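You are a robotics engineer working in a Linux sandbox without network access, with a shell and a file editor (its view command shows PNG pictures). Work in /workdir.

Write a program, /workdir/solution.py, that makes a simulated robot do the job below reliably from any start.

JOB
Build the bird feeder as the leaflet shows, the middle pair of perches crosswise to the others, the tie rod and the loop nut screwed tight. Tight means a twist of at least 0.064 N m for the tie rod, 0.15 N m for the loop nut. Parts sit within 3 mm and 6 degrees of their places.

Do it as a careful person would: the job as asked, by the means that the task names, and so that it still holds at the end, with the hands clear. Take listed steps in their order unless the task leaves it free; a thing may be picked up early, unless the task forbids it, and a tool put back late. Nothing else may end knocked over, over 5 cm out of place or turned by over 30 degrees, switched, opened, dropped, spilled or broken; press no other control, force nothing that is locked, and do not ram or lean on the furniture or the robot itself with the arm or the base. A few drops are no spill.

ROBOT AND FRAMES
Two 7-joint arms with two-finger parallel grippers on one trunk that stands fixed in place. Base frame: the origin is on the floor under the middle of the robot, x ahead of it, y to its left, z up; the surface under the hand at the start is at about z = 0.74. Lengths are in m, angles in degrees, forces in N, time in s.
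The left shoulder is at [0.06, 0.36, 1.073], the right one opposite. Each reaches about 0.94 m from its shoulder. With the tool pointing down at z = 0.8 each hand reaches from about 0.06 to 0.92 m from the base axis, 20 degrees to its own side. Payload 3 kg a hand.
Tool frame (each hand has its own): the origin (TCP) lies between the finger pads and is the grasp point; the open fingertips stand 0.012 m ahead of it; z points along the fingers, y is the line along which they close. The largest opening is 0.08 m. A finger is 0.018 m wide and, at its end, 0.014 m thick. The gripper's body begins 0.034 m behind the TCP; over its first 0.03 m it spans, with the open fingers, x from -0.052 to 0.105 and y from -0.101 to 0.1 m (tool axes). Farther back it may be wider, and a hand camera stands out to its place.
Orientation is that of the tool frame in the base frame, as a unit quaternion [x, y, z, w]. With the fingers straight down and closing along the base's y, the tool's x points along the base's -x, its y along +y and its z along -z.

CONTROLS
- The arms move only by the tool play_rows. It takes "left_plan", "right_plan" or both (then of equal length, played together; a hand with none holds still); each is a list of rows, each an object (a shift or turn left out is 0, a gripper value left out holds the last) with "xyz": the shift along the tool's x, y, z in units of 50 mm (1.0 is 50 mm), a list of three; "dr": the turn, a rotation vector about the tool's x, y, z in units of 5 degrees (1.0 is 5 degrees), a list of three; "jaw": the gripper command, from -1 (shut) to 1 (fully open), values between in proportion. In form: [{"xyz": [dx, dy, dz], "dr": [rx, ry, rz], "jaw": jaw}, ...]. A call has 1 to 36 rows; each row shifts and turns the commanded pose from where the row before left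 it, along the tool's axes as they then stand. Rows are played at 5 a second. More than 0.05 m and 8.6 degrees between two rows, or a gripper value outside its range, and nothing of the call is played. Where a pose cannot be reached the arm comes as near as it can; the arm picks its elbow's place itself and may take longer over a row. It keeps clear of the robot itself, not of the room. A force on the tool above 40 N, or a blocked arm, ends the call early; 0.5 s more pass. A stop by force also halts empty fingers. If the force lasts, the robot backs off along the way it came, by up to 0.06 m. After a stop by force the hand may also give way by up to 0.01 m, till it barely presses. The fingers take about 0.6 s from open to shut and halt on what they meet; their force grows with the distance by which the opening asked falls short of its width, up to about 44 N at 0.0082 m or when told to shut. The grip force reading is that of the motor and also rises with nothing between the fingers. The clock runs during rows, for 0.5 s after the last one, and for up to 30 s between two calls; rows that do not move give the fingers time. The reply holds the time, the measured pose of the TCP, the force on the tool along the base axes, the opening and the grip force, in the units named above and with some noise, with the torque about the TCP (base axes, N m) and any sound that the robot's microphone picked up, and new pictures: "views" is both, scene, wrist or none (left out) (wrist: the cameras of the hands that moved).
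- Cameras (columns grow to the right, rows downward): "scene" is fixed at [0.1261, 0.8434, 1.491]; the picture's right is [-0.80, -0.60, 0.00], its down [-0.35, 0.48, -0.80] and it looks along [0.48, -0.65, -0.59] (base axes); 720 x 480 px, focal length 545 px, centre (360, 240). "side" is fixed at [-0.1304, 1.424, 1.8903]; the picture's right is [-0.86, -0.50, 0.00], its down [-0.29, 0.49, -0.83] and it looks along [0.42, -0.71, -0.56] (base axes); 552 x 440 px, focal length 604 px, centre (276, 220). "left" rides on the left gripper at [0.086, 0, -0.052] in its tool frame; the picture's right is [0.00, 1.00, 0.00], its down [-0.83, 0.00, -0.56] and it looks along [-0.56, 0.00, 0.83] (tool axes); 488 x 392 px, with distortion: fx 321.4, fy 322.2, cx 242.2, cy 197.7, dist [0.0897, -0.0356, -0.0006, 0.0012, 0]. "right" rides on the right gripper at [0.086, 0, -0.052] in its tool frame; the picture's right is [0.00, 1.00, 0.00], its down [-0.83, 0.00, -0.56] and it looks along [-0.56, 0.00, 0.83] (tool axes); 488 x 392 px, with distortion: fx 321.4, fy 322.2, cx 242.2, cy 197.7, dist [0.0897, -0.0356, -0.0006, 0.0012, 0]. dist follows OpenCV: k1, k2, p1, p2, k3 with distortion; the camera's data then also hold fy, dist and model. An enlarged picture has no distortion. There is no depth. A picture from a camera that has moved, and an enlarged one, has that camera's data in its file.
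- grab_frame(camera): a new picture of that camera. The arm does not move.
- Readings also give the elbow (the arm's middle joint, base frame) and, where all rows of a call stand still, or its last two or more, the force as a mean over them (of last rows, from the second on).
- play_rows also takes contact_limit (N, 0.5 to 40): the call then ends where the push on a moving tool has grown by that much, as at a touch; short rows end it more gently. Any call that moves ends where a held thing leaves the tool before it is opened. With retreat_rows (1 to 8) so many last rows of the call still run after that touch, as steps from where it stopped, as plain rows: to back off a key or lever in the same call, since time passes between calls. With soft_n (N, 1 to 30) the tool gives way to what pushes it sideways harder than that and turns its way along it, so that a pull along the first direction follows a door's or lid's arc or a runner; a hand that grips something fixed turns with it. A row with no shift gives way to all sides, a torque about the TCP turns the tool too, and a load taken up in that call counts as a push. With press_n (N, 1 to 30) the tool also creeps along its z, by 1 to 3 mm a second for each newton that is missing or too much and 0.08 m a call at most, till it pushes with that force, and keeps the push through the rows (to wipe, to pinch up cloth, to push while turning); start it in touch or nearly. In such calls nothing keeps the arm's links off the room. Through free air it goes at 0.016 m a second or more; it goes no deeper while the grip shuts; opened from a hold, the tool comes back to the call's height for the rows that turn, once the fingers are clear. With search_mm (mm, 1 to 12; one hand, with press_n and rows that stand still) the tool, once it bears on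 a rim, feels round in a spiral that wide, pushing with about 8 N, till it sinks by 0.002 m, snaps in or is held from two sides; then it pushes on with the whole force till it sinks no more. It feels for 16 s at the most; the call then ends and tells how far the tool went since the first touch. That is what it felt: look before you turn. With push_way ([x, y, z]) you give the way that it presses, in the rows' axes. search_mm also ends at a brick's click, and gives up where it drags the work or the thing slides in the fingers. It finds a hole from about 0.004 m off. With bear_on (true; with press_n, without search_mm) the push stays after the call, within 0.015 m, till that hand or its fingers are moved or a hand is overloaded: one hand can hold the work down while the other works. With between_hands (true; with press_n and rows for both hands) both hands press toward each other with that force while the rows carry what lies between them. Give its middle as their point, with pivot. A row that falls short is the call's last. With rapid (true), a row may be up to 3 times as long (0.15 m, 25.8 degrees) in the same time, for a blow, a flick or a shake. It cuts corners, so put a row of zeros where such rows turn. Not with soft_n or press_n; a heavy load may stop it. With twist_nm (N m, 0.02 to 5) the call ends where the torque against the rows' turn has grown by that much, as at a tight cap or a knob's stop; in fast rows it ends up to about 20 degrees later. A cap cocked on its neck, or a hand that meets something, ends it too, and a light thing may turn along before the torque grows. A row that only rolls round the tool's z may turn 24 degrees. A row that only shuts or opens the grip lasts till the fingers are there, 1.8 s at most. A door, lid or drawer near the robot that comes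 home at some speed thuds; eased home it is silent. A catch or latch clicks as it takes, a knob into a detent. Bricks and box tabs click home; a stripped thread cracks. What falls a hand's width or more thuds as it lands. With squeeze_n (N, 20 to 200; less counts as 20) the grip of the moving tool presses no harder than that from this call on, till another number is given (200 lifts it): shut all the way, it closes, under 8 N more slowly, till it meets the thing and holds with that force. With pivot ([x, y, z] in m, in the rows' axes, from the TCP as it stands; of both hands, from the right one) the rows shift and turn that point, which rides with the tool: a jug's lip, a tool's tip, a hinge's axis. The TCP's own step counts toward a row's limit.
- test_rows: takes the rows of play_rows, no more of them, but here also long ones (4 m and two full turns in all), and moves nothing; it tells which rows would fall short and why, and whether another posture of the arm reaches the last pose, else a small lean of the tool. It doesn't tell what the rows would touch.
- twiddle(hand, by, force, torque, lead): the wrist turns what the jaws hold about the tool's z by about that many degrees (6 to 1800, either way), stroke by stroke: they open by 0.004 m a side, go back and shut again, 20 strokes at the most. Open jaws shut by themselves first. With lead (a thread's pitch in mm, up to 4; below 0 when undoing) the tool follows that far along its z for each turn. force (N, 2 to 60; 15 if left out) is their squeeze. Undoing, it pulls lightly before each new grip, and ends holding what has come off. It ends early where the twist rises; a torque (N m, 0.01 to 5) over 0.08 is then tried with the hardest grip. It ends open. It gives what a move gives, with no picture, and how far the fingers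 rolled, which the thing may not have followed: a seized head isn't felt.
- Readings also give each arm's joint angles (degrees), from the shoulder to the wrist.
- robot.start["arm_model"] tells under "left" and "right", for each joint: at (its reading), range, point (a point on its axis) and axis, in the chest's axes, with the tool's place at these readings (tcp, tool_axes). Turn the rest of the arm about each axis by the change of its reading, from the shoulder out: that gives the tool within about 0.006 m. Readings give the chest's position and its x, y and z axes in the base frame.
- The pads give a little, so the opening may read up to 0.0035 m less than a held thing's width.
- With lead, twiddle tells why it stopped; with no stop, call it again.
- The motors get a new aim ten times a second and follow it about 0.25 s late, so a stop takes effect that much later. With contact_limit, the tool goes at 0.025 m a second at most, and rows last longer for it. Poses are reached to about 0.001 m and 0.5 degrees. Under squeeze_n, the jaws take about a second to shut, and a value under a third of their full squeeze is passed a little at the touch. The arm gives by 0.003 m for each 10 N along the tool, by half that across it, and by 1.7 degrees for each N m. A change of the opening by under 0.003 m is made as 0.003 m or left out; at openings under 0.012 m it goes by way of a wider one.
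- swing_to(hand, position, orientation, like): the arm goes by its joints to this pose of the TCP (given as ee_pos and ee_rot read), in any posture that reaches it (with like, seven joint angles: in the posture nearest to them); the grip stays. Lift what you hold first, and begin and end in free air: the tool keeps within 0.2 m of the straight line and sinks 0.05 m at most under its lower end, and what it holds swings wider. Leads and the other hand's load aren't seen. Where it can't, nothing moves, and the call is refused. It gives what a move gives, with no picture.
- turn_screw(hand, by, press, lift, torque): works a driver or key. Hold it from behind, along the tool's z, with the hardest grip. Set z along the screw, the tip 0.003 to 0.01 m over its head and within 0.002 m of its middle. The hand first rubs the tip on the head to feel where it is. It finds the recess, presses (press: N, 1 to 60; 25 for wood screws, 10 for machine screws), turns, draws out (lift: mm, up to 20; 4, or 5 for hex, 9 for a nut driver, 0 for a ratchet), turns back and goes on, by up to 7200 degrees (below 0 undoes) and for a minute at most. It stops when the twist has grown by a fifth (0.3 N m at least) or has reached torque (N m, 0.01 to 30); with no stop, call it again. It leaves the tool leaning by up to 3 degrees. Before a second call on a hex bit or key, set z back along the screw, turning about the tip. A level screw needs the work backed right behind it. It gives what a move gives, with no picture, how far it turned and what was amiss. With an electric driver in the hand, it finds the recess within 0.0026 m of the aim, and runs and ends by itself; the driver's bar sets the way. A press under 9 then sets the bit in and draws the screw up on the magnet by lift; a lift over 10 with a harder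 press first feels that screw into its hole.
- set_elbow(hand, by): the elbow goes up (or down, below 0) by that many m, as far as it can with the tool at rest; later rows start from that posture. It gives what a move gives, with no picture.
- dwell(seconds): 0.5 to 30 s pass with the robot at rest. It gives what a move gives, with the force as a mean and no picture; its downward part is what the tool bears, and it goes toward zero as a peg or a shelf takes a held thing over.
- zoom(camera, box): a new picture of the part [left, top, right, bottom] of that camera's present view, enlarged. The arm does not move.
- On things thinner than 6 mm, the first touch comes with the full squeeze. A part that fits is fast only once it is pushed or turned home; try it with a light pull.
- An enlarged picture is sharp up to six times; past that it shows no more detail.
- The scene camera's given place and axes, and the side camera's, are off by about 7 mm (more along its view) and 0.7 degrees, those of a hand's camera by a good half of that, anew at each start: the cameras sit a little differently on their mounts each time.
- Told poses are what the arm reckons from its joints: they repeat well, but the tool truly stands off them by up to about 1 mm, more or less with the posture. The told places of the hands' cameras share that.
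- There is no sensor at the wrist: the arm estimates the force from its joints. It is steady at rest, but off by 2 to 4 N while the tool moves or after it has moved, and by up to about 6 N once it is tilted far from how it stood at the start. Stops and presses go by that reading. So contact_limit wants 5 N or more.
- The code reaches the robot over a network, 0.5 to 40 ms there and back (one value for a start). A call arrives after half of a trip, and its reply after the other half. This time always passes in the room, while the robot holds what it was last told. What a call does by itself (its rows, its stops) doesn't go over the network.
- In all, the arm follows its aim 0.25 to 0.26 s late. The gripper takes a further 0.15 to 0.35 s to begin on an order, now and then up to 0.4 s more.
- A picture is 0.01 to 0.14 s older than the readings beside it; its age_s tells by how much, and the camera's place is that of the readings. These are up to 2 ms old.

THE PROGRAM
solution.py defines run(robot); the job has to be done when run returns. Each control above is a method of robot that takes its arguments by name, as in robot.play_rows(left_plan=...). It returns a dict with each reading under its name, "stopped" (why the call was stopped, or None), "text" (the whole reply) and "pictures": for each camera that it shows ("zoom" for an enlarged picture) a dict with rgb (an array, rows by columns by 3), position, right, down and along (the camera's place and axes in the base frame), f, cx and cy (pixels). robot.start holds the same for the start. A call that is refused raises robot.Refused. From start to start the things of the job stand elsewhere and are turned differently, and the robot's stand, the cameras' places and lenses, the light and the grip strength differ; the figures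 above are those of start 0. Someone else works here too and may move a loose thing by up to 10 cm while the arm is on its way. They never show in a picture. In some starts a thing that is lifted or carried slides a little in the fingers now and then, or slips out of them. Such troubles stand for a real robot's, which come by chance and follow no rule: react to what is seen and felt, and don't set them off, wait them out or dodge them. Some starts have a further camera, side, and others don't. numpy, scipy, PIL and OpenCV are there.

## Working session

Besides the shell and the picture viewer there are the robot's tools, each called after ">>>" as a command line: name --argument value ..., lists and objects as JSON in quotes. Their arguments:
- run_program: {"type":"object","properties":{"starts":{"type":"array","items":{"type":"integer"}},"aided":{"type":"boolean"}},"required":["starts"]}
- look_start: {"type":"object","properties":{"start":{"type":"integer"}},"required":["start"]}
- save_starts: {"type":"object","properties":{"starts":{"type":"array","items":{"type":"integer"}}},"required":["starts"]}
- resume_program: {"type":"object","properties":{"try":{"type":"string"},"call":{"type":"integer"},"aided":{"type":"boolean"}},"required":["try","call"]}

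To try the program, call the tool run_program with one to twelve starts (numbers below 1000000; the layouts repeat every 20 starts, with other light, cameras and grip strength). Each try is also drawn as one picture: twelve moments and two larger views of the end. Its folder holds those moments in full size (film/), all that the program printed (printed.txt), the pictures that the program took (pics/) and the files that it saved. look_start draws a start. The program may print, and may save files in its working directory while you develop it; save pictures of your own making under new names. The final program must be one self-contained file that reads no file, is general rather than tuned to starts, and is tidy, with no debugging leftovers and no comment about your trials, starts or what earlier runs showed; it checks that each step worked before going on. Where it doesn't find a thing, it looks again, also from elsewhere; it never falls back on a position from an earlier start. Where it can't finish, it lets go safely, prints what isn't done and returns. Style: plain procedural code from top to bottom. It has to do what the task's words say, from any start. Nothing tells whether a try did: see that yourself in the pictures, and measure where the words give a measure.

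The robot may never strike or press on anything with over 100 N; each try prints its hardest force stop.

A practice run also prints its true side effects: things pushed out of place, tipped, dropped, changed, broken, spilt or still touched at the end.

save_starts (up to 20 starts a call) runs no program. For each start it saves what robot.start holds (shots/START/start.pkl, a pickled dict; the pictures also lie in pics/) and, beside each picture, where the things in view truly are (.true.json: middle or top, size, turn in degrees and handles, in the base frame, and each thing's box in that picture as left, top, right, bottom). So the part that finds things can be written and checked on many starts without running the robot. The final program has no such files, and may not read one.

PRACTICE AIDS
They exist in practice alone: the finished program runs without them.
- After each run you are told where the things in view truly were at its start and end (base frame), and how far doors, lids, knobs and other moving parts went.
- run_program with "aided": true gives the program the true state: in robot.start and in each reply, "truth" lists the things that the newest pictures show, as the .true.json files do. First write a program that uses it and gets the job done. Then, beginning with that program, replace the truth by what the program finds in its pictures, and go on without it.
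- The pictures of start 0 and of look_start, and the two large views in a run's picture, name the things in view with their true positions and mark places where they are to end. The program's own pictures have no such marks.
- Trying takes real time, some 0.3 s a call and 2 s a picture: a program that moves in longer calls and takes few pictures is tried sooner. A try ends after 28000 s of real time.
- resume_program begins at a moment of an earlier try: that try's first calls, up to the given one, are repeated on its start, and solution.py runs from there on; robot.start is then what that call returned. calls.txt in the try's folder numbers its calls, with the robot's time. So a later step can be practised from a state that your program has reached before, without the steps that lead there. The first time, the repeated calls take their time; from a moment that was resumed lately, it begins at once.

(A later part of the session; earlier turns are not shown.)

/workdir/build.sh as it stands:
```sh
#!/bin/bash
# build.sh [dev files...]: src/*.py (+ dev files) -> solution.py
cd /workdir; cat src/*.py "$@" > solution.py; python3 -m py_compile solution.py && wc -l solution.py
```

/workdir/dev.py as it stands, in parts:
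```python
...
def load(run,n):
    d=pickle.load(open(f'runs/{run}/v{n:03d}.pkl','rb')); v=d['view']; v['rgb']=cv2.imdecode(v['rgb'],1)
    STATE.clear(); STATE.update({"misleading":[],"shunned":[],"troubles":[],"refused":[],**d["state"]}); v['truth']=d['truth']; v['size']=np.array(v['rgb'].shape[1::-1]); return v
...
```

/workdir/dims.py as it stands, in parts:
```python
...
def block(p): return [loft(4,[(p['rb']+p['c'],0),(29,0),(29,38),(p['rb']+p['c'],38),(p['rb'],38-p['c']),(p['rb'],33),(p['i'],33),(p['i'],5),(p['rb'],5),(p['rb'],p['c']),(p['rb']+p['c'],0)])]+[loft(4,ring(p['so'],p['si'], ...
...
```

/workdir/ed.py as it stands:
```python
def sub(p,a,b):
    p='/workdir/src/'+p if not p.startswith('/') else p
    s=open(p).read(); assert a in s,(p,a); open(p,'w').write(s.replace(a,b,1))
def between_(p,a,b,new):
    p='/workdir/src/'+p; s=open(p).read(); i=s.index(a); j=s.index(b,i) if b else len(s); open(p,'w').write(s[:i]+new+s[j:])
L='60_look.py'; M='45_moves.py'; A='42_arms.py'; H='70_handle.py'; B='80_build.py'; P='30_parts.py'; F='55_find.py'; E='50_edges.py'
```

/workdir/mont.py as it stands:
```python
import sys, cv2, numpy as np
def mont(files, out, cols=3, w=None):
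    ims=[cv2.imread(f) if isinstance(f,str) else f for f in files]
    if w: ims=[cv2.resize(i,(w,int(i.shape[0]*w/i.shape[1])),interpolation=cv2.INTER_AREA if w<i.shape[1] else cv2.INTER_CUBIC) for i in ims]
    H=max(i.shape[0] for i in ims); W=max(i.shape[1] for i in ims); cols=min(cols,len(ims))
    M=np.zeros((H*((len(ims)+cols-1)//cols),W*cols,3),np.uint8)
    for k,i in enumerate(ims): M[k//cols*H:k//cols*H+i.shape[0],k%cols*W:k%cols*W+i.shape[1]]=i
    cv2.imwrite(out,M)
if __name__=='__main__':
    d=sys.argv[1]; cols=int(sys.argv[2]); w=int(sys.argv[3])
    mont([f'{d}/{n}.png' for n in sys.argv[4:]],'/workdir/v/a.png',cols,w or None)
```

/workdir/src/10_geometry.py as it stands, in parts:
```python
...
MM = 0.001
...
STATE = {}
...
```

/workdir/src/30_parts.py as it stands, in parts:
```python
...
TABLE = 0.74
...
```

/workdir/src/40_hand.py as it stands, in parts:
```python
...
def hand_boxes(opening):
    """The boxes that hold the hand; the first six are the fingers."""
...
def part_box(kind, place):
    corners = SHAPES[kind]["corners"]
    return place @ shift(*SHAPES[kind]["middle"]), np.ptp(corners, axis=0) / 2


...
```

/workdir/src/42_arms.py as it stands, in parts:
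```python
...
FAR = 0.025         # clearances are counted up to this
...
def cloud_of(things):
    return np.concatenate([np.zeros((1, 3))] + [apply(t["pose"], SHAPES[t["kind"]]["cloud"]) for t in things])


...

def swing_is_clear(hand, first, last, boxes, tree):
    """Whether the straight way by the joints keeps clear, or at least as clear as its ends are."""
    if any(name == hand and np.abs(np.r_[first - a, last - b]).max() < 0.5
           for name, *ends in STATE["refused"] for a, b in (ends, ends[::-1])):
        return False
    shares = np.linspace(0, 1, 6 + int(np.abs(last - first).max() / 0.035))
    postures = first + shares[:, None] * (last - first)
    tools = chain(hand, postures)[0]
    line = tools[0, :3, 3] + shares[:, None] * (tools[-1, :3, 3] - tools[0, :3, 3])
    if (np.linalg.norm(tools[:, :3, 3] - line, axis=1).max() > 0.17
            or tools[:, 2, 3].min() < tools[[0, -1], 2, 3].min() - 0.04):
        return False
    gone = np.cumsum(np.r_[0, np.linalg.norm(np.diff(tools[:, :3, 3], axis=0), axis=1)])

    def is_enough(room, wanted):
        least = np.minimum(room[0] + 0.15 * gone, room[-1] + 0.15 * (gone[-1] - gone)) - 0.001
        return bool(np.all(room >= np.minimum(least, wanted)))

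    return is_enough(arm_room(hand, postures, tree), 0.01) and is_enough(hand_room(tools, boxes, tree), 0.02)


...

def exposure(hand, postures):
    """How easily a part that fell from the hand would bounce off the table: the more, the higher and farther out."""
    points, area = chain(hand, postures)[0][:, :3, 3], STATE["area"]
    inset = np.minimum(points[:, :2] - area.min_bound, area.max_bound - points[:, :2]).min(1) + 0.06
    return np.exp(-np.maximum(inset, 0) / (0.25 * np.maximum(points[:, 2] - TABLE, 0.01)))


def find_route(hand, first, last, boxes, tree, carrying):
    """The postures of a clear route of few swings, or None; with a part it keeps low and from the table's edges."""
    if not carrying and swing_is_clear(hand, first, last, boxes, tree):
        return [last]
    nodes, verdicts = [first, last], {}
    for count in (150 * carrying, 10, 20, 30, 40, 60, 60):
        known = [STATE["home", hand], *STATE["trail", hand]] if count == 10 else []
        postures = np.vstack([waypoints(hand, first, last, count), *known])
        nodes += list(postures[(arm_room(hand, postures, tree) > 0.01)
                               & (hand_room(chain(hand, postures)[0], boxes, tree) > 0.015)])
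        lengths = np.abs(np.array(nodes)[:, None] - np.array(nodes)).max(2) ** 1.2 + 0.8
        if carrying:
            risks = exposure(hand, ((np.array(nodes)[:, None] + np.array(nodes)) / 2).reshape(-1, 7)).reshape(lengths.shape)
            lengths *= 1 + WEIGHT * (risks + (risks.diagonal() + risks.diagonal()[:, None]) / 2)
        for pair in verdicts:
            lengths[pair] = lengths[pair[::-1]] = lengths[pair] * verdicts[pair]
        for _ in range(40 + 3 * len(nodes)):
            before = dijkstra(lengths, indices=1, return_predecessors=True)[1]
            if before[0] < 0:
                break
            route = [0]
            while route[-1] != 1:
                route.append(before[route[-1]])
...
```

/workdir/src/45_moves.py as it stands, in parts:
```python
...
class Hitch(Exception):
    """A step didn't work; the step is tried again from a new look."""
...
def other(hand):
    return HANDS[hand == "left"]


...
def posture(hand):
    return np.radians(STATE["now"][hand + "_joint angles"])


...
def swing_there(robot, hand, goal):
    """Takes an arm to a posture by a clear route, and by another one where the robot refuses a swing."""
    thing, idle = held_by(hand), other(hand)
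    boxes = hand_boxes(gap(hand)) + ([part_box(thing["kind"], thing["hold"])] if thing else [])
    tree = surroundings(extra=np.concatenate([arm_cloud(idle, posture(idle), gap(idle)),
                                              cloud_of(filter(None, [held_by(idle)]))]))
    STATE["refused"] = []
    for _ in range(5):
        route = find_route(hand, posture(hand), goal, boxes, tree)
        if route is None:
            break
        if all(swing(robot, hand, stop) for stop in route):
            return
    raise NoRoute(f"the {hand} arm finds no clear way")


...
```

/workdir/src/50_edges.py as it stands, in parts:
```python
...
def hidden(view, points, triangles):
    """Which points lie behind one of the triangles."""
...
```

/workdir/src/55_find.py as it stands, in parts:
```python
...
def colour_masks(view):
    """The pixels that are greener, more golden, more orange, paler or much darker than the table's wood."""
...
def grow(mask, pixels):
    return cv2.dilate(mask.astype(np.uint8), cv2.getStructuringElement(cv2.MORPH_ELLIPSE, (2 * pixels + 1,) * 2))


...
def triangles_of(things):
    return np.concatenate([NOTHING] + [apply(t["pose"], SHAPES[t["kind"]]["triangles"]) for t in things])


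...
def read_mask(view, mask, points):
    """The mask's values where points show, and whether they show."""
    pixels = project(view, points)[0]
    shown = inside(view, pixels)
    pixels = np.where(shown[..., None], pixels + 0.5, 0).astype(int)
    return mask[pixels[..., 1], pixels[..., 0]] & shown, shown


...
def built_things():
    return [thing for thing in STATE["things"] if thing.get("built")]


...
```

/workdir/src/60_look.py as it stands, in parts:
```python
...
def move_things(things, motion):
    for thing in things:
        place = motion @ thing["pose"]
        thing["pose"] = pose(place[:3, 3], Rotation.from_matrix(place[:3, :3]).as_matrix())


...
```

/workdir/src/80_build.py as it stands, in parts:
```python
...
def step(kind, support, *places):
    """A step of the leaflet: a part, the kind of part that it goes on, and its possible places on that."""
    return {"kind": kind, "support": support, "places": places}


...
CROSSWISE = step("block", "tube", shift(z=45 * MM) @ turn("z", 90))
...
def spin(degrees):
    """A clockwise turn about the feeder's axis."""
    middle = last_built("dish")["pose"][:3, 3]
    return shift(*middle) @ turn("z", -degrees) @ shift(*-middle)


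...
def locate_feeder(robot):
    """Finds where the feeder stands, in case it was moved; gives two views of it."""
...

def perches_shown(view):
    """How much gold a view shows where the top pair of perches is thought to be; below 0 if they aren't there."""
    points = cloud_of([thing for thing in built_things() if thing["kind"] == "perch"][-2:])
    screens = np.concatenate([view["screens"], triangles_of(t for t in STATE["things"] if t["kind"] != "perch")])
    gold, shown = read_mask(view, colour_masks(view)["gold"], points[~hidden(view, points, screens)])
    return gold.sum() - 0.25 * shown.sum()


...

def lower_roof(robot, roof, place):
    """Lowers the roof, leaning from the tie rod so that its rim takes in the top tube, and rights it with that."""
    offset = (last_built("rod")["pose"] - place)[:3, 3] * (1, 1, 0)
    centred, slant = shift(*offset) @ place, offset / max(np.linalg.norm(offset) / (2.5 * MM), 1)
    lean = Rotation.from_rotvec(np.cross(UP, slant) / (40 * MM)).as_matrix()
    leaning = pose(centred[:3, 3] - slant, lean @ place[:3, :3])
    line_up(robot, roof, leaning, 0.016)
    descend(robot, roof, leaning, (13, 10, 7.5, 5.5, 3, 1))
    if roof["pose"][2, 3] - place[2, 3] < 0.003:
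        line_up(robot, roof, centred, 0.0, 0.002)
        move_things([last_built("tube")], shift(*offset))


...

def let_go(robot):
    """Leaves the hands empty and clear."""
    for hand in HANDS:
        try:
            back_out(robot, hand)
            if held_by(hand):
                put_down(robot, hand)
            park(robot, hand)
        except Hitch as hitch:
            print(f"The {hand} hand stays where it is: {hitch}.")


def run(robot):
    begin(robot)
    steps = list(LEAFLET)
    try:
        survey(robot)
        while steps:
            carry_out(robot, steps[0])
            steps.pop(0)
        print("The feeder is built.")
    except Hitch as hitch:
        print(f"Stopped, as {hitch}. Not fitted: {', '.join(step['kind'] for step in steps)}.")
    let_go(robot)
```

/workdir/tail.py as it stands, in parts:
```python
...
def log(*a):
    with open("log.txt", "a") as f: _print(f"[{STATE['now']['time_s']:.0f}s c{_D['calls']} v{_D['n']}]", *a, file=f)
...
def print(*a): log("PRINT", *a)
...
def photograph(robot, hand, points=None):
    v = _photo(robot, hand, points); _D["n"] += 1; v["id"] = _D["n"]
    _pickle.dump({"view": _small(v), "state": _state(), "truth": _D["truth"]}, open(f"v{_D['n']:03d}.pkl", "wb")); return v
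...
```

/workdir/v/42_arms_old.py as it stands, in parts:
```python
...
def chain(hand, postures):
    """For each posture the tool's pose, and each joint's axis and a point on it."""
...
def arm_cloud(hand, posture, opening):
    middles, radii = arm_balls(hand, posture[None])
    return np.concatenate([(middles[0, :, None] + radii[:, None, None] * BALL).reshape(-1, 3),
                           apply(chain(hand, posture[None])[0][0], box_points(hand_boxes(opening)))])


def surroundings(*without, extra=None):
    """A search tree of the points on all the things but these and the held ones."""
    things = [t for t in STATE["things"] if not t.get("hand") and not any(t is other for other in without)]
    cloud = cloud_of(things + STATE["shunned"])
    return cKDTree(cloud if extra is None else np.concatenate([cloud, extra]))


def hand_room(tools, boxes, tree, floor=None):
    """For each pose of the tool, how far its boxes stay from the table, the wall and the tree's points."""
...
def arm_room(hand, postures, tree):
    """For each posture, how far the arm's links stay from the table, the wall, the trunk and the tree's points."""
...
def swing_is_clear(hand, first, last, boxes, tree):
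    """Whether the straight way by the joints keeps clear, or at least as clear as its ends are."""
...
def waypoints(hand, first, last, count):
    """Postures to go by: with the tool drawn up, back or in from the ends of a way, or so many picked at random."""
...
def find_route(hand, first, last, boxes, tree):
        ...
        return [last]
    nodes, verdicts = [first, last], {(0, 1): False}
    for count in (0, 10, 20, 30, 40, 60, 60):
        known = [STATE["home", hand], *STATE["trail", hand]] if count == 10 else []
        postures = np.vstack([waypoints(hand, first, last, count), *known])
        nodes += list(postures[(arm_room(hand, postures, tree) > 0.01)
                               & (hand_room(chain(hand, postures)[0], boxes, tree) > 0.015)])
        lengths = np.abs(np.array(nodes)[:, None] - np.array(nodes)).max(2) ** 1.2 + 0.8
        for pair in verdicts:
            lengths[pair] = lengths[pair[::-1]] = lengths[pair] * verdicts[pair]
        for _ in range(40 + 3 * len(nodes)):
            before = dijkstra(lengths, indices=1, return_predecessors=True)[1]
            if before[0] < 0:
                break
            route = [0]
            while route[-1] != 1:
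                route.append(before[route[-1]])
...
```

```bash
cd /workdir && cat > e62.py <<'E'
from ed import *
between_(A,'def exposure(','        for pair in verdicts:','''def exposure(hand, postures):
    """How easily a part that fell from the hand would bounce off the table: the more, the higher and farther out."""
    points, area = chain(hand, postures.reshape(-1, 7))[0][:, :3, 3], STATE["area"]
    inset = np.minimum(points[:, :2] - area.min_bound, area.max_bound - points[:, :2]).min(1) + 0.06
    return np.exp(-4 * np.maximum(inset, 0) / np.maximum(points[:, 2] - TABLE, 0.01)).reshape(postures.shape[:-1])


def swing_costs(hand, postures, carrying):
    """The cost of a swing between each two postures; a part is best carried low and far from the table's edges."""
    costs = np.abs(postures[:, None] - postures).max(2) ** 1.2 + 0.8
    if carrying:
        midway = exposure(hand, (postures[:, None] + postures) / 2)
        costs *= 1 + 3 * (midway.diagonal()[:, None] + 2 * midway + midway.diagonal())
    return costs


def find_route(hand, first, last, boxes, tree, carrying):
    """The postures of a clear route of few swings from one posture to another, or None."""
    if not carrying and swing_is_clear(hand, first, last, boxes, tree):
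        return [last]
    nodes, verdicts = [first, last], {}
    further = {0: waypoints(hand, first, last, 120) if carrying else [],
               10: [STATE["home", hand], *STATE["trail", hand]]}
    for count in (0, 10, 20, 30, 40, 60, 60):
        postures = np.vstack([waypoints(hand, first, last, count), *further.get(count, [])])
        nodes += list(postures[(arm_room(hand, postures, tree) > 0.01)
                               & (hand_room(chain(hand, postures)[0], boxes, tree) > 0.015)])
        lengths = swing_costs(hand, np.array(nodes), carrying)
''')
sub(M,'find_route(hand, posture(hand), goal, boxes, tree)','find_route(hand, posture(hand), goal, boxes, tree, bool(thing))')
E
python3 e62.py; cat > t84.py <<'E'
from dev import *
import dev
mode=sys.argv[1]; R=[]
if mode=='old': exec(open('v/42_arms_old.py').read())
for n in map(int,sys.argv[2:]):
    out=[]
    for j in pickle.load(open(f'v/jobs{n}.pkl','rb')):
        s,h,first,last,kind,hold,width=pickle.loads(j); STATE.clear(); STATE.update(s)
        boxes=hand_boxes(width)+[part_box(kind,hold)]; tree=surroundings(extra=arm_cloud(other(h),STATE['home',other(h)],.079))
        t0=time.process_time(); route=find_route(h,first,last,boxes,tree,*([True] if mode!='old' else [])); dt=time.process_time()-t0
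        if route is None: print(n,kind,'NONE',dt); continue
        r=[first]+route; risk=L=0
        for a,b in zip(r,r[1:]): l=np.abs(a-b).max()+.5; L+=l; risk+=l*exposure(h,np.linspace(a,b,30)).mean()
        Q=np.vstack([np.linspace(a,b,30) for a,b in zip(r,r[1:])]); T=chain(h,Q)[0]; P=T[:,:3,3]
        gone=np.cumsum(np.r_[0,np.linalg.norm(np.diff(P,axis=0),axis=1)]); mid=(gone>.06)&(gone<gone[-1]-.06)
        dev.FAR=.06; hr=dev.hand_room(T[mid],boxes,tree).min() if mid.any() else .06; ar=dev.arm_room(h,Q[mid],tree).min() if mid.any() else .06; dev.FAR=.025
        R.append((risk,L,len(route),dt,P[:,2].max()-P[-1,2],min(P[[0,-1],0])-P[:,0].min(), P[:,0].min()<STATE['area'].min_bound[0]-.03,hr<.024,hr<.03,ar<.015,ar<.02))
R=np.array(R); print(mode,'risk len swings cpu over out beyond hand<24 <30 arm<15 <20\n mean',R.mean(0),'\n max',R.max(0))
E
export OMP_NUM_THREADS=1 OPENBLAS_NUM_THREADS=1; python3 t84.py old $(seq 0 19) & python3 t84.py new $(seq 0 19); wait
```

```text
old risk len swings cpu over out beyond hand<24 <30 arm<15 <20
 mean [0.3401 2.8698 1.9689 0.0422 0.0733 0.0087 0.0233 0.1051 0.2529 0.0545 0.0934] 
 max [2.2297 7.8592 4.     1.0707 0.355  0.1352 1.     1.     1.     1.     1.    ]
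16 perch NONE 23.461110712999997
18 perch NONE 11.953307097000007
new risk len swings cpu over out beyond hand<24 <30 arm<15 <20
 mean [0.1536 2.9093 2.1216 0.3501 0.0232 0.0107 0.     0.1922 0.3922 0.051  0.0902] 
 max [1.2357 7.5342 5.     4.9891 0.2972 0.1638 0.     1.     1.     1.     1.    ]
```

```bash
cd /workdir && cat > e63.py <<'E'
from ed import *
between_(A,'def exposure(',None,'''def with_room(hand, postures, boxes, tree):
    """Those of some postures in which the arm and the hand are clear."""
    return list(postures[(arm_room(hand, postures, tree) > 0.01)
                         & (hand_room(chain(hand, postures)[0], boxes, tree) > 0.015)])


def cheapest_route(hand, nodes, boxes, tree, verdicts, weights=1.0):
    """The cheapest clear route over some postures from the first to the second, or None; notes the swings tried."""
    costs = weights * (np.abs(np.array(nodes)[:, None] - np.array(nodes)).max(2) ** 1.2 + 0.8)
    for pair in verdicts:
        costs[pair] = costs[pair[::-1]] = costs[pair] * verdicts[pair]
    for _ in range(40 + 3 * len(nodes)):
        before = dijkstra(costs, indices=1, return_predecessors=True)[1]
        if before[0] < 0:
            break
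        route = [0]
        while route[-1] != 1:
            route.append(before[route[-1]])
        for pair in map(tuple, np.sort(np.column_stack([route[:-1], route[1:]]))):
            if pair not in verdicts:
                verdicts[pair] = swing_is_clear(hand, nodes[pair[0]], nodes[pair[1]], boxes, tree)
            if not verdicts[pair]:
                costs[pair] = costs[pair[::-1]] = 0
                break
        else:
            return [nodes[k] for k in route[1:]]
    return None


def find_route(hand, first, last, boxes, tree):
    """The postures of a clear route of few swings from one posture to another, or None."""
    if swing_is_clear(hand, first, last, boxes, tree):
        return [last]
    nodes, verdicts = [first, last], {(0, 1): False}
    for count in (0, 10, 20, 30, 40, 60, 60):
        known = [STATE["home", hand], *STATE["trail", hand]] if count == 10 else []
        nodes += with_room(hand, np.vstack([waypoints(hand, first, last, count), *known]), boxes, tree)
        if route := cheapest_route(hand, nodes, boxes, tree, verdicts):
            return route
    return None


def exposure(hand, postures):
    """How easily a part that fell from the hand would bounce off the table: the more, the higher and farther out."""
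    points, area = chain(hand, postures.reshape(-1, 7))[0][:, :3, 3], STATE["area"]
    inset = np.minimum(points[:, :2] - area.min_bound, area.max_bound - points[:, :2]).min(1) + 0.06
    return np.exp(-4 * np.maximum(inset, 0) / np.maximum(points[:, 2] - TABLE, 0.01)).reshape(postures.shape[:-1])


def carrying_route(hand, first, last, boxes, tree):
    """A route with room to spare that keeps a held part low and well over the table, or None."""
    boxes = [(frame, half + 8 * MM) for frame, half in boxes]
    stops = with_room(hand, np.vstack([waypoints(hand, first, last, count) for count in (0, 120)]), boxes, tree)
    nodes = np.array([first, last, *stops])
    midway = exposure(hand, (nodes[:, None] + nodes) / 2)
    weights = 1 + 3 * (midway.diagonal()[:, None] + 2 * midway + midway.diagonal())
    return cheapest_route(hand, nodes, boxes, tree, {}, weights)


''')
sub(M,'''        route = find_route(hand, posture(hand), goal, boxes, tree, bool(thing))
''','''        request = hand, posture(hand), goal, boxes, tree
        route = thing and carrying_route(*request) or find_route(*request)
''')
E
python3 e63.py; sed -i "s/route=find_route(h,first,last,boxes,tree,\*(\[True\] if mode!='old' else \[\]))/rq=(h,first,last,boxes,tree); route=(mode!='old' and (carrying_route(*rq) or print(n,kind,'fallback'))) or find_route(*rq)/" t84.py
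export OMP_NUM_THREADS=1 OPENBLAS_NUM_THREADS=1; python3 t84.py old $(seq 0 19) & python3 t84.py new $(seq 0 19); wait; cat src/40_hand.py
```

```text
old risk len swings cpu over out beyond hand<24 <30 arm<15 <20
 mean [0.3401 2.8698 1.9689 0.0426 0.0733 0.0087 0.0233 0.1051 0.2529 0.0545 0.0934] 
 max [2.2297 7.8592 4.     0.9445 0.355  0.1352 1.     1.     1.     1.     1.    ]
0 perch fallback
6 perch fallback
9 perch fallback
11 roof fallback
15 perch fallback
16 perch fallback
18 perch fallback
18 perch fallback
18 block fallback
new risk len swings cpu over out beyond hand<24 <30 arm<15 <20
 mean [0.1967 2.9925 2.2062 0.4698 0.0423 0.0114 0.0078 0.0272 0.0856 0.0739 0.1128] 
 max [2.1388 7.5058 5.     3.1932 0.34   0.1365 1.     1.     1.     1.     1.    ]
# ---------------------------------------------------------------- the hand's own shape (tool frame)

CAMERA = shift(0.086, 0, -0.052) @ turn("y", -34) @ turn("z", 90)


def block_of(x, y, z, frame=np.eye(4)):
    """A box as the pose of its middle and its half sizes."""
    limits = np.array([x, y, z]) * MM
    return frame @ shift(*limits.mean(1)), np.ptp(limits, axis=1) / 2


def hand_boxes(opening):
    """The boxes that hold the hand; the first six are the fingers."""
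    half = opening / 2 / MM
    fingers = [block_of((-width, width), (side * half, side * (half + thickness)), z) for side in (1, -1)
               for width, thickness, z in ((7.5, 14, (-8, 9.5)), (8, 20, (-17, -8)), (10, 26, (-34, -17)))]
    return fingers + [block_of((-21, 21), (-101, 101), (-100, -34)),
                      block_of((-52, -20), (-20, 20), (-80, -45)),
                      block_of((20, 80), (-8, 8), (-100, -62)),
                      block_of((-44, 44), (-44, 44), (-150, -100)),
                      block_of((0, 85), (-85, 85), (-152, -112)),
                      block_of((-13, 13), (-12.5, 12.5), (-27, -4), CAMERA)]


def box_triangles(boxes):
    return np.concatenate([apply(place, UNIT_BOX * half) for place, half in boxes])


def box_points(boxes):
    """Points on the faces of some boxes."""
    points = []
    for place, half in boxes:
        grid = np.stack(np.meshgrid(*(np.linspace(-1, 1, 2 + int(size / 0.004)) for size in half)), -1).reshape(-1, 3)
        points.append(apply(place, grid[np.abs(grid).max(1) == 1] * half))
    return np.concatenate(points)


def part_box(kind, place):
    corners = SHAPES[kind]["corners"]
    return place @ shift(*SHAPES[kind]["middle"]), np.ptp(corners, axis=0) / 2


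UNIT_BOX = make_shape([box((-1, 1), (-1, 1), (-1, 1))])["triangles"] / MM
```

```bash
cd /workdir && cat > e64.py <<'E'
from ed import *
sub(A,'''def swing_is_clear(hand, first, last, boxes, tree):
    """Whether the straight way by the joints keeps clear, or at least as clear as its ends are."""''','''def swing_is_clear(hand, first, last, boxes, tree, margins=(0.01, 0.02)):
    """Whether the straight way by the joints keeps arm and hand clear by their margins, or as clear as its ends."""''')
sub(A,'''    return is_enough(arm_room(hand, postures, tree), 0.01) and is_enough(hand_room(tools, boxes, tree), 0.02)''',
'''    return (is_enough(arm_room(hand, postures, tree), margins[0])
            and is_enough(hand_room(tools, boxes, tree), margins[1]))''')
sub(A,'def cheapest_route(hand, nodes, boxes, tree, verdicts, weights=1.0):','def cheapest_route(nodes, is_clear, verdicts, weights=1.0):')
sub(A,'swing_is_clear(hand, nodes[pair[0]], nodes[pair[1]], boxes, tree)','is_clear(nodes[pair[0]], nodes[pair[1]])')
sub(A,'cheapest_route(hand, nodes, boxes, tree, verdicts):','cheapest_route(nodes, lambda a, b: swing_is_clear(hand, a, b, boxes, tree), verdicts):')
sub(A,'''    boxes = [(frame, half + 8 * MM) for frame, half in boxes]
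''','')
sub(A,'cheapest_route(hand, nodes, boxes, tree, {}, weights)','cheapest_route(nodes, lambda a, b: swing_is_clear(hand, a, b, boxes, tree, (0.018, FAR)), {}, weights)')
E
python3 e64.py; export OMP_NUM_THREADS=1 OPENBLAS_NUM_THREADS=1; python3 t84.py new $(seq 0 19)
```

```text
0 perch fallback
1 perch fallback
6 perch fallback
9 perch fallback
11 roof fallback
14 roof fallback
15 perch fallback
16 perch fallback
18 perch fallback
18 perch fallback
18 block fallback
18 roof fallback
new risk len swings cpu over out beyond hand<24 <30 arm<15 <20
 mean [0.1927 2.9286 2.1245 0.5419 0.0344 0.0096 0.0039 0.0584 0.2607 0.0233 0.0584] 
 max [2.1388 7.176  4.     4.1111 0.34   0.1352 1.     1.     1.     1.     1.    ]
```

```bash
cd /workdir && cat > e65.py <<'E'
from ed import *
between_(B,'def perches_shown(view):','def lower_roof','''def built_perches():
    return [thing for thing in built_things() if thing["kind"] == "perch"]


def gold_shown(view, perches):
    """How much gold a view shows where some perches are thought to be; below 0 if they aren't there."""
    points = cloud_of(perches)[1:]
    screens = np.concatenate([view["screens"], triangles_of(t for t in STATE["things"] if t["kind"] != "perch")])
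    gold, shown = read_mask(view, grow(colour_masks(view)["gold"], 2) > 0, points[~hidden(view, points, screens)])
    return gold.sum() - 0.25 * shown.sum()


def check_crosswise(robot, hand):
    """Raises a hitch, and sets the feeder's heading right, if the perches below run along the held block."""
    view, pair = photograph(robot, hand), built_perches()[-2:]
    across = gold_shown(view, pair)
    move_things(built_things(), spin(90))
    if gold_shown(view, pair) > max(across, 0):
        raise Hitch("the block wouldn't lie crosswise to the one below")
    move_things(built_things(), spin(-90))


''')
sub(B,'''def let_go(robot):''','''def look_over(robot):
    """Looks at the finished feeder from two sides, and says whether the perches are still in their places."""
    views = locate_feeder(robot)
    gone = sum(sum(gold_shown(view, [perch]) for view in views) < -5 for perch in built_perches())
    print(f"Not done: {gone} of the perches can't be seen in place." if gone else "The feeder is built.")


def let_go(robot):''')
sub(B,'''        print("The feeder is built.")
    except''','''        look_over(robot)
    except''')
sub(B,'''Not fitted: {', '.join(step['kind'] for step in steps)}.")''','''Not fitted: {', '.join(step['kind'] for step in steps) or 'nothing'}.")''')
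E
python3 e65.py; grep -n "def hidden" -A22 src/50_edges.py; cat > d_cross.py <<'E'


_gold = gold_shown
def gold_shown(view, perches):
    r = _gold(view, perches); log("  gold", len(perches), r); return r
_cr = carrying_route
def carrying_route(*a):
    r = _cr(*a)
    if r is None: log("  carrying fallback")
    return r
_carry2 = carry_out
def carry_out(robot, step):
    if step is CROSSWISE:
        log("CORRUPT"); move_things(built_things(), spin(90))
    _carry2(robot, step)
E
./build.sh tail.py d_cross.py
```

```text
23:def hidden(view, points, triangles):
24-    """Which points lie behind one of the triangles."""
25-    pixels, depth = project(view, points)
26-    corner, corner_depth = project(view, triangles)
27-    side, other = corner[:, 1] - corner[:, 0], corner[:, 2] - corner[:, 0]
28-    area = side[:, 0] * other[:, 1] - side[:, 1] * other[:, 0]
29-    keep = ((area < -1e-6) & np.all(corner.max(1) >= pixels.min(0), 1) & np.all(corner.min(1) <= pixels.max(0), 1)
30-            & (corner_depth.min(1) > 0.005))
31-    corner, near, side, other, area = corner[keep], 1 / corner_depth[keep], side[keep], other[keep], area[keep]
32-    x, y = pixels[:, :1] - corner[:, 0, 0], pixels[:, 1:] - corner[:, 0, 1]
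33-    u, v = (x * other[:, 1] - y * other[:, 0]) / area, (y * side[:, 0] - x * side[:, 1]) / area
34-    nearness = near[:, 0] + u * (near[:, 1] - near[:, 0]) + v * (near[:, 2] - near[:, 0])
35-    return np.any((u >= 0) & (v >= 0) & (u + v <= 1) & (nearness * (depth[:, None] - 0.0008) > 1), axis=1)
36-
37-
38-def edge_samples(view, shape, place, others=NOTHING, count=350):
39-    """Points along the edges of a shape that the view shows, and the edges' directions, in the shape's frame."""
40-    eye = apply(inverse(place), view["pose"][:3, 3])
41-    facing = np.sum(shape["normals"] * unit(eye - shape["ends"].mean(1))[:, None], 2)
42-    outline = facing[:, 0] * facing[:, 1] < 0
43-    ends = shape["ends"][outline | (shape["crease"] & (facing.min(1) > 0.1))]
44-    if not len(ends):
45-        return np.zeros((2, 0, 3))
2817 solution.py
```

>>> run_program --starts '[611,615,61,16]' --aided true

```text
start 611: the program ran to its end; ended at 1648 s after 1016 calls; force stops 0; side effects: none; picture: runs/049_start611/film.png
truly, at the start (base frame, m): feeder dish middle [0.392, 0.119, 0.75], turned 83.0 degrees; seed cone middle [0.288, 0.567, 0.754], turned -43.0 degrees; port block middle [0.225, 0.253, 0.759], turned -103.0 degrees; perch middle [0.514, 0.213, 0.746], turned 148.0 degrees; perch middle [0.607, 0.03, 0.746], turned -26.0 degrees; seed tube middle [0.387, 0.42, 0.765], turned 129.0 degrees; port block middle [0.397, 0.285, 0.759], turned -5.0 degrees; perch middle [0.488, -0.097, 0.761], turned -180.0 degrees; perch middle [0.488, -0.133, 0.761], turned -180.0 degrees; seed tube middle [0.517, 0.299, 0.765], turned 171.0 degrees; port block middle [0.511, 0.462, 0.759], turned 114.0 degrees; perch middle [0.488, -0.169,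 0.761], turned -180.0 degrees; perch middle [0.488, -0.205, 0.761], turned -180.0 degrees; seed tube middle [0.242, 0.397, 0.765], turned 44.0 degrees; feeder roof middle [0.317, -0.096, 0.76], turned -119.0 degrees; tie rod middle [0.51, -0.252, 0.888], turned -90.0 degrees
truly, at the end (base frame, m): feeder dish middle [0.39, 0.126, 0.75], turned 22.0 degrees; seed cone middle [0.39, 0.126, 0.774], turned -79.0 degrees; port block middle [0.389, 0.126, 0.93], turned -158.0 degrees; perch middle [0.412, 0.07, 0.843], turned -68.0 degrees; perch middle [0.334, 0.103, 0.765], turned -158.0 degrees; seed tube middle [0.389, 0.126, 0.891], turned 22.0 degrees; port block middle [0.389, 0.126, 0.852], turned 112.0 degrees; perch middle [0.445, 0.148, 0.921], turned 22.0 degrees; perch middle [0.332, 0.104, 0.921], turned -158.0 degrees; seed tube middle [0.39, 0.126, 0.813], turned -158.0 degrees; port block middle [0.39, 0.126, 0.774], turned 22.0 degrees; perch middle [0.447, 0.149, 0.765], turned 22.0 degrees; perch middle [0.367, 0.183, 0.843], turned 112.0 degrees; seed tube middle [0.389, 0.126, 0.969], turned -68.0 degrees; feeder roof middle [0.39, 0.126, 1.009], turned -158.0 degrees; tie rod middle [0.39, 0.126, 0.896], turned 53.0 degrees

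start 615: the program ran to its end; ended at 1516 s after 960 calls; force stops 0; side effects: none; picture: runs/049_start615/film.png
truly, at the start (base frame, m): feeder dish middle [0.609, 0.019, 0.75], turned 86.0 degrees; seed cone middle [0.698, 0.275, 0.754], turned -3.0 degrees; port block middle [0.43, -0.129, 0.759], turned -47.0 degrees; perch middle [0.392, 0.042, 0.746], turned 60.0 degrees; perch middle [0.793, -0.085, 0.746], turned -88.0 degrees; seed tube middle [0.409, 0.556, 0.765], turned 115.0 degrees; port block middle [0.395, 0.295, 0.759], turned 111.0 degrees; perch middle [0.538, -0.215, 0.746], turned 123.0 degrees; perch middle [0.629, -0.228, 0.761], turned 174.0 degrees; seed tube middle [0.541, 0.156, 0.765], turned 43.0 degrees; port block middle [0.632, 0.476, 0.759], turned 16.0 degrees; perch middle [0.625, -0.264, 0.761], turned 174.0 degrees; perch middle [0.723, -0.392, 0.746], turned 113.0 degrees; seed tube middle [0.659, 0.146, 0.765], turned -94.0 degrees; feeder roof middle [0.426, -0.292, 0.76], turned 60.0 degrees; tie rod middle [0.638, -0.349, 0.888], turned -96.0 degrees
truly, at the end (base frame, m): feeder dish middle [0.609, 0.022, 0.75], turned -95.0 degrees; seed cone middle [0.609, 0.022, 0.774], turned 158.0 degrees; port block middle [0.609, 0.022, 0.93], turned 176.0 degrees; perch middle [0.669, 0.016, 0.765], turned -5.0 degrees; perch middle [0.548, 0.027, 0.765], turned 175.0 degrees; seed tube middle [0.609, 0.022, 0.891], turned -5.0 degrees; port block middle [0.609, 0.022, 0.852], turned -95.0 degrees; perch middle [0.548, 0.027, 0.921], turned 176.0 degrees; perch middle [0.614, 0.083, 0.843], turned 85.0 degrees; seed tube middle [0.609, 0.021, 0.969], turned 86.0 degrees; port block middle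 [0.609, 0.022, 0.774], turned 175.0 degrees; perch middle [0.604, -0.038, 0.843], turned -95.0 degrees; perch middle [0.67, 0.017, 0.921], turned -4.0 degrees; seed tube middle [0.609, 0.022, 0.813], turned 175.0 degrees; feeder roof middle [0.609, 0.022, 1.009], turned 86.0 degrees; tie rod middle [0.609, 0.022, 0.896], turned -65.0 degrees

start 61: the program ran to its end; ended at 1462 s after 907 calls; force stops 0; side effects: none; picture: runs/049_start61/film.png
truly, at the start (base frame, m): feeder dish middle [0.61, -0.051, 0.75], turned 107.0 degrees; seed cone middle [0.396, 0.004, 0.754], turned -119.0 degrees; port block middle [0.381, 0.228, 0.759], turned 92.0 degrees; perch middle [0.376, -0.163, 0.746], turned -142.0 degrees; perch middle [0.571, -0.307, 0.761], turned -156.0 degrees; seed tube middle [0.472, 0.264, 0.765], turned 103.0 degrees; port block middle [0.526, 0.134, 0.759], turned -81.0 degrees; perch middle [0.586, -0.34, 0.761], turned -156.0 degrees; perch middle [0.601, -0.372, 0.761], turned -156.0 degrees; seed tube middle [0.514, 0.436, 0.765], turned -81.0 degrees; port block middle [0.651, 0.151, 0.759], turned 10.0 degrees; perch middle [0.615, -0.405, 0.761], turned -156.0 degrees; perch middle [0.63, -0.438, 0.761], turned -156.0 degrees; seed tube middle [0.65, 0.263, 0.765], turned 163.0 degrees; feeder roof middle [0.428, -0.299, 0.76], turned 85.0 degrees; tie rod middle [0.67, -0.472, 0.888], turned -66.0 degrees
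truly, at the end (base frame, m): feeder dish middle [0.61, -0.05, 0.75], turned 158.0 degrees; seed cone middle [0.61, -0.049, 0.774], turned -7.0 degrees; port block middle [0.609, -0.05, 0.774], turned -22.0 degrees; perch middle [0.665, -0.073, 0.921], turned -21.0 degrees; perch middle [0.586, -0.107, 0.843], turned -112.0 degrees; seed tube middle [0.609, -0.05, 0.813], turned 68.0 degrees; port block middle [0.608, -0.05, 0.852], turned -112.0 degrees; perch middle [0.631, 0.006, 0.843], turned 68.0 degrees; perch middle [0.553, -0.027, 0.765], turned 158.0 degrees; seed tube middle [0.609, -0.051, 0.891], turned 158.0 degrees; port block middle [0.609, -0.051, 0.929], turned -21.0 degrees; perch middle [0.666, -0.072, 0.765], turned -22.0 degrees; perch middle [0.552, -0.029, 0.921], turned 159.0 degrees; seed tube middle [0.609, -0.051, 0.968], turned 69.0 degrees; feeder roof middle [0.609, -0.05, 1.008], turned 69.0 degrees; tie rod middle [0.61, -0.05, 0.896], turned -143.0 degrees

start 16: the program ran to its end; ended at 1527 s after 896 calls; force stops 0; side effects: none; picture: runs/049_start16/film.png
truly, at the start (base frame, m): feeder dish middle [0.618, 0.103, 0.75], turned -92.0 degrees; seed cone middle [0.493, 0.46, 0.754], turned 15.0 degrees; port block middle [0.461, 0.082, 0.759], turned 144.0 degrees; perch middle [0.809, 0.006, 0.746], turned 36.0 degrees; perch middle [0.63, -0.11, 0.761], turned 170.0 degrees; seed tube middle [0.533, 0.567, 0.765], turned -25.0 degrees; port block middle [0.527, 0.246, 0.759], turned 19.0 degrees; perch middle [0.624, -0.146, 0.761], turned 170.0 degrees; perch middle [0.618, -0.181, 0.761], turned 170.0 degrees; seed tube middle [0.641, 0.514, 0.765], turned 110.0 degrees; port block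 middle [0.463, 0.378, 0.759], turned -12.0 degrees; perch middle [0.612, -0.216, 0.761], turned 170.0 degrees; perch middle [0.606, -0.252, 0.761], turned 170.0 degrees; seed tube middle [0.613, 0.36, 0.765], turned -1.0 degrees; feeder roof middle [0.475, -0.105, 0.76], turned 114.0 degrees; tie rod middle [0.62, -0.302, 0.888], turned -100.0 degrees
truly, at the end (base frame, m): feeder dish middle [0.616, 0.105, 0.75], turned 169.0 degrees; seed cone middle [0.617, 0.105, 0.774], turned -115.0 degrees; port block middle [0.617, 0.105, 0.774], turned 79.0 degrees; perch middle [0.628, 0.164, 0.921], turned 79.0 degrees; perch middle [0.605, 0.044, 0.921], turned -101.0 degrees; seed tube middle [0.616, 0.104, 0.969], turned -101.0 degrees; port block middle [0.616, 0.104, 0.93], turned -101.0 degrees; perch middle [0.605, 0.045, 0.765], turned -101.0 degrees; perch middle [0.556, 0.115, 0.843], turned 169.0 degrees; seed tube middle [0.616, 0.104, 0.813], turned -101.0 degrees; port block middle [0.616, 0.104, 0.852], turned 169.0 degrees; perch middle [0.628, 0.164, 0.765], turned 79.0 degrees; perch middle [0.676, 0.092, 0.843], turned -11.0 degrees; seed tube middle [0.616, 0.104, 0.891], turned -101.0 degrees; feeder roof middle [0.616, 0.105, 1.009], turned 79.0 degrees; tie rod middle [0.616, 0.105, 0.896], turned -9.0 degrees
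```

```bash
cd /workdir; for s in 611 615 61 16; do echo == $s; grep -E "PRINT|gold|fallback|  ! " runs/049_start$s/log.txt | grep -v twiddle | cut -c1-150 | sed 's/ c[0-9]* v/ v/' | awk '/gold/{printf "%s ", $NF; next}{print}'; done
```

```text
== 611
[144s v22]   ! play_rows stopped in row 3 (left hand): the force on the tool changed by as much as was asked; the c 
[145s v22]   ! play_rows stopped in row 2 (left hand): the force on the tool changed by as much as was asked; the c 
[257s v29]   ! play_rows stopped in row 7 (left hand): the torque grew by the amount asked; the commanded pose is n 
[522s v63] PRINT Fitting the perch: the block isn't where it was seen.
[541s v65] PRINT Fitting the perch: the perch can't be fitted as it was held.
-57.75 28.5 [689s v89] PRINT Fitting the block: the block wouldn't lie crosswise to the one below.
83.25 -19.5 -57.75 15.0 [1057s v142] PRINT Fitting the block: the block wouldn't lie crosswise to the one below.
102.0 -12.5 [1314s v183]   carrying fallback
[1468s v198]   ! play_rows stopped in row 3 (right hand): the force on the tool changed by as much as was asked; the  
[1470s v198]   ! play_rows stopped in row 3 (right hand): the force on the tool changed by as much as was asked; the  
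[1563s v201]   ! play_rows stopped in row 14 (right hand): the torque grew by the amount asked; the commanded pose is 
114.75 0.0 77.25 110.0 0.0 0.0 112.0 105.0 36.75 0.0 26.0 83.75 [1645s v208] PRINT The feeder is built.
== 615
[138s v22]   ! play_rows stopped in row 3 (right hand): the force on the tool changed by as much as was asked; the  
[139s v22]   ! play_rows stopped in row 3 (right hand): the force on the tool changed by as much as was asked; the  
[255s v29]   ! play_rows stopped in row 3 (right hand): the torque grew by the amount asked; the commanded pose is  
-58.5 38.5 [588s v78] PRINT Fitting the block: the block wouldn't lie crosswise to the one below.
113.0 -19.75 [746s v103]   ! play_rows stopped in row 4 (right hand): the force on the tool changed by as much as was asked; the  
[747s v103]   ! play_rows stopped in row 5 (right hand): the force on the tool changed by as much as was asked; the  
[748s v103] PRINT Fitting the perch: the perch doesn't go into its seat.
[799s v114]   ! play_rows stopped in row 8 (left hand): the force on the tool changed by as much as was asked; the c 
[801s v114]   ! play_rows stopped in row 3 (left hand): the force on the tool changed by as much as was asked; the c 
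[802s v114]   ! play_rows stopped in row 3 (left hand): the force on the tool changed by as much as was asked; the c 
[804s v114] PRINT Fitting the tube: the hand can't get to the tube.
-57.5 17.25 [925s v134] PRINT Fitting the block: the block wouldn't lie crosswise to the one below.
102.75 -6.75 [973s v143]   ! swing_to stopped (right hand): the held thing left the tool; the commanded pose is now the measured heard: thud
[976s v143] PRINT Fitting the perch: the perch has slipped out of the fingers.
[1036s v156]   carrying fallback
[1345s v201]   ! play_rows stopped in row 3 (left hand): the force on the tool changed by as much as was asked; the c 
[1408s v202]   ! play_rows stopped in row 3 (left hand): the torque grew by the amount asked; the commanded pose is n 
[1466s v206]   ! play_rows stopped in row 13 (left hand): the torque grew by the amount asked; the commanded pose is  
27.0 112.5 107.5 48.75 0.0 0.0 111.75 84.0 2.25 44.25 62.0 14.75 [1513s v211] PRINT The feeder is built.
== 61
[141s v22]   ! play_rows stopped in row 3 (right hand): the force on the tool changed by as much as was asked; the  
[143s v22]   ! play_rows stopped in row 3 (right hand): the force on the tool changed by as much as was asked; the  
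[256s v29]   ! play_rows stopped in row 6 (right hand): the torque grew by the amount asked; the commanded pose is  
-57.25 33.0 [621s v81] PRINT Fitting the block: the block wouldn't lie crosswise to the one below.
142.0 -13.75 -57.5 53.0 [889s v125] PRINT Fitting the block: the block wouldn't lie crosswise to the one below.
131.5 -19.75 [952s v134]   carrying fallback
[1013s v143]   carrying fallback
[1246s v176]   ! play_rows stopped in row 3 (left hand): the force on the tool changed by as much as was asked; the c 
[1247s v176]   ! play_rows stopped in row 3 (left hand): the force on the tool changed by as much as was asked; the c 
[1368s v181]   ! play_rows stopped in row 13 (left hand): the torque grew by the amount asked; the commanded pose is  
[1398s v183]   ! play_rows stopped in row 6 (left hand): the torque grew by the amount asked; the commanded pose is n 
98.0 111.75 105.75 0.0 111.75 107.25 0.0 0.0 23.5 90.75 45.25 0.0 [1447s v188] PRINT The feeder is built.
== 16
[150s v22]   ! play_rows stopped in row 3 (right hand): the force on the tool changed by as much as was asked; the  
[152s v22]   ! play_rows stopped in row 3 (right hand): the force on the tool changed by as much as was asked; the  
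[270s v29]   ! play_rows stopped in row 3 (right hand): the torque grew by the amount asked; the commanded pose is  
-12.25 93.75 [639s v78] PRINT Fitting the block: the block wouldn't lie crosswise to the one below.
[645s v79]   carrying fallback
3.25 -57.0 [922s v115] PRINT Fitting the block: the block isn't where it was seen.
26.5 -53.75 [1092s v141]   carrying fallback
[1332s v174]   ! play_rows stopped in row 3 (left hand): the force on the tool changed by as much as was asked; the c 
[1334s v174]   ! play_rows stopped in row 3 (left hand): the force on the tool changed by as much as was asked; the c 
[1335s v174]   ! play_rows stopped in row 3 (left hand): the force on the tool changed by as much as was asked; the c 
[1476s v179]   ! play_rows stopped in row 8 (left hand): the torque grew by the amount asked; the commanded pose is n 
87.0 0.0 70.25 111.0 47.5 106.75 0.0 0.0 19.75 0.0 5.75 78.75 [1525s v185] PRINT The feeder is built.
```

```bash
cd /workdir && ./build.sh && awk 'length>120{print FILENAME": "FNR}' solution.py; python3 -m pyflakes solution.py 2>&1 | head; python3 - <<'E'
import ast,re
s=open('/workdir/solution.py').read(); t=ast.parse(s)
names=[n.name for n in t.body if isinstance(n,(ast.FunctionDef,ast.ClassDef))]+[x.id for n in t.body if isinstance(n,ast.Assign) for x in n.targets if isinstance(x,ast.Name)]
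print('unused',[n for n in names if len(re.findall(r'\b'+n+r'\b',s))<2])
E
md5sum solution.py
```

```text
2717 solution.py
python3.13: No module named pyflakes
unused []
a75752f826c4c3109ef98fb20a3b9aaa  solution.py
```

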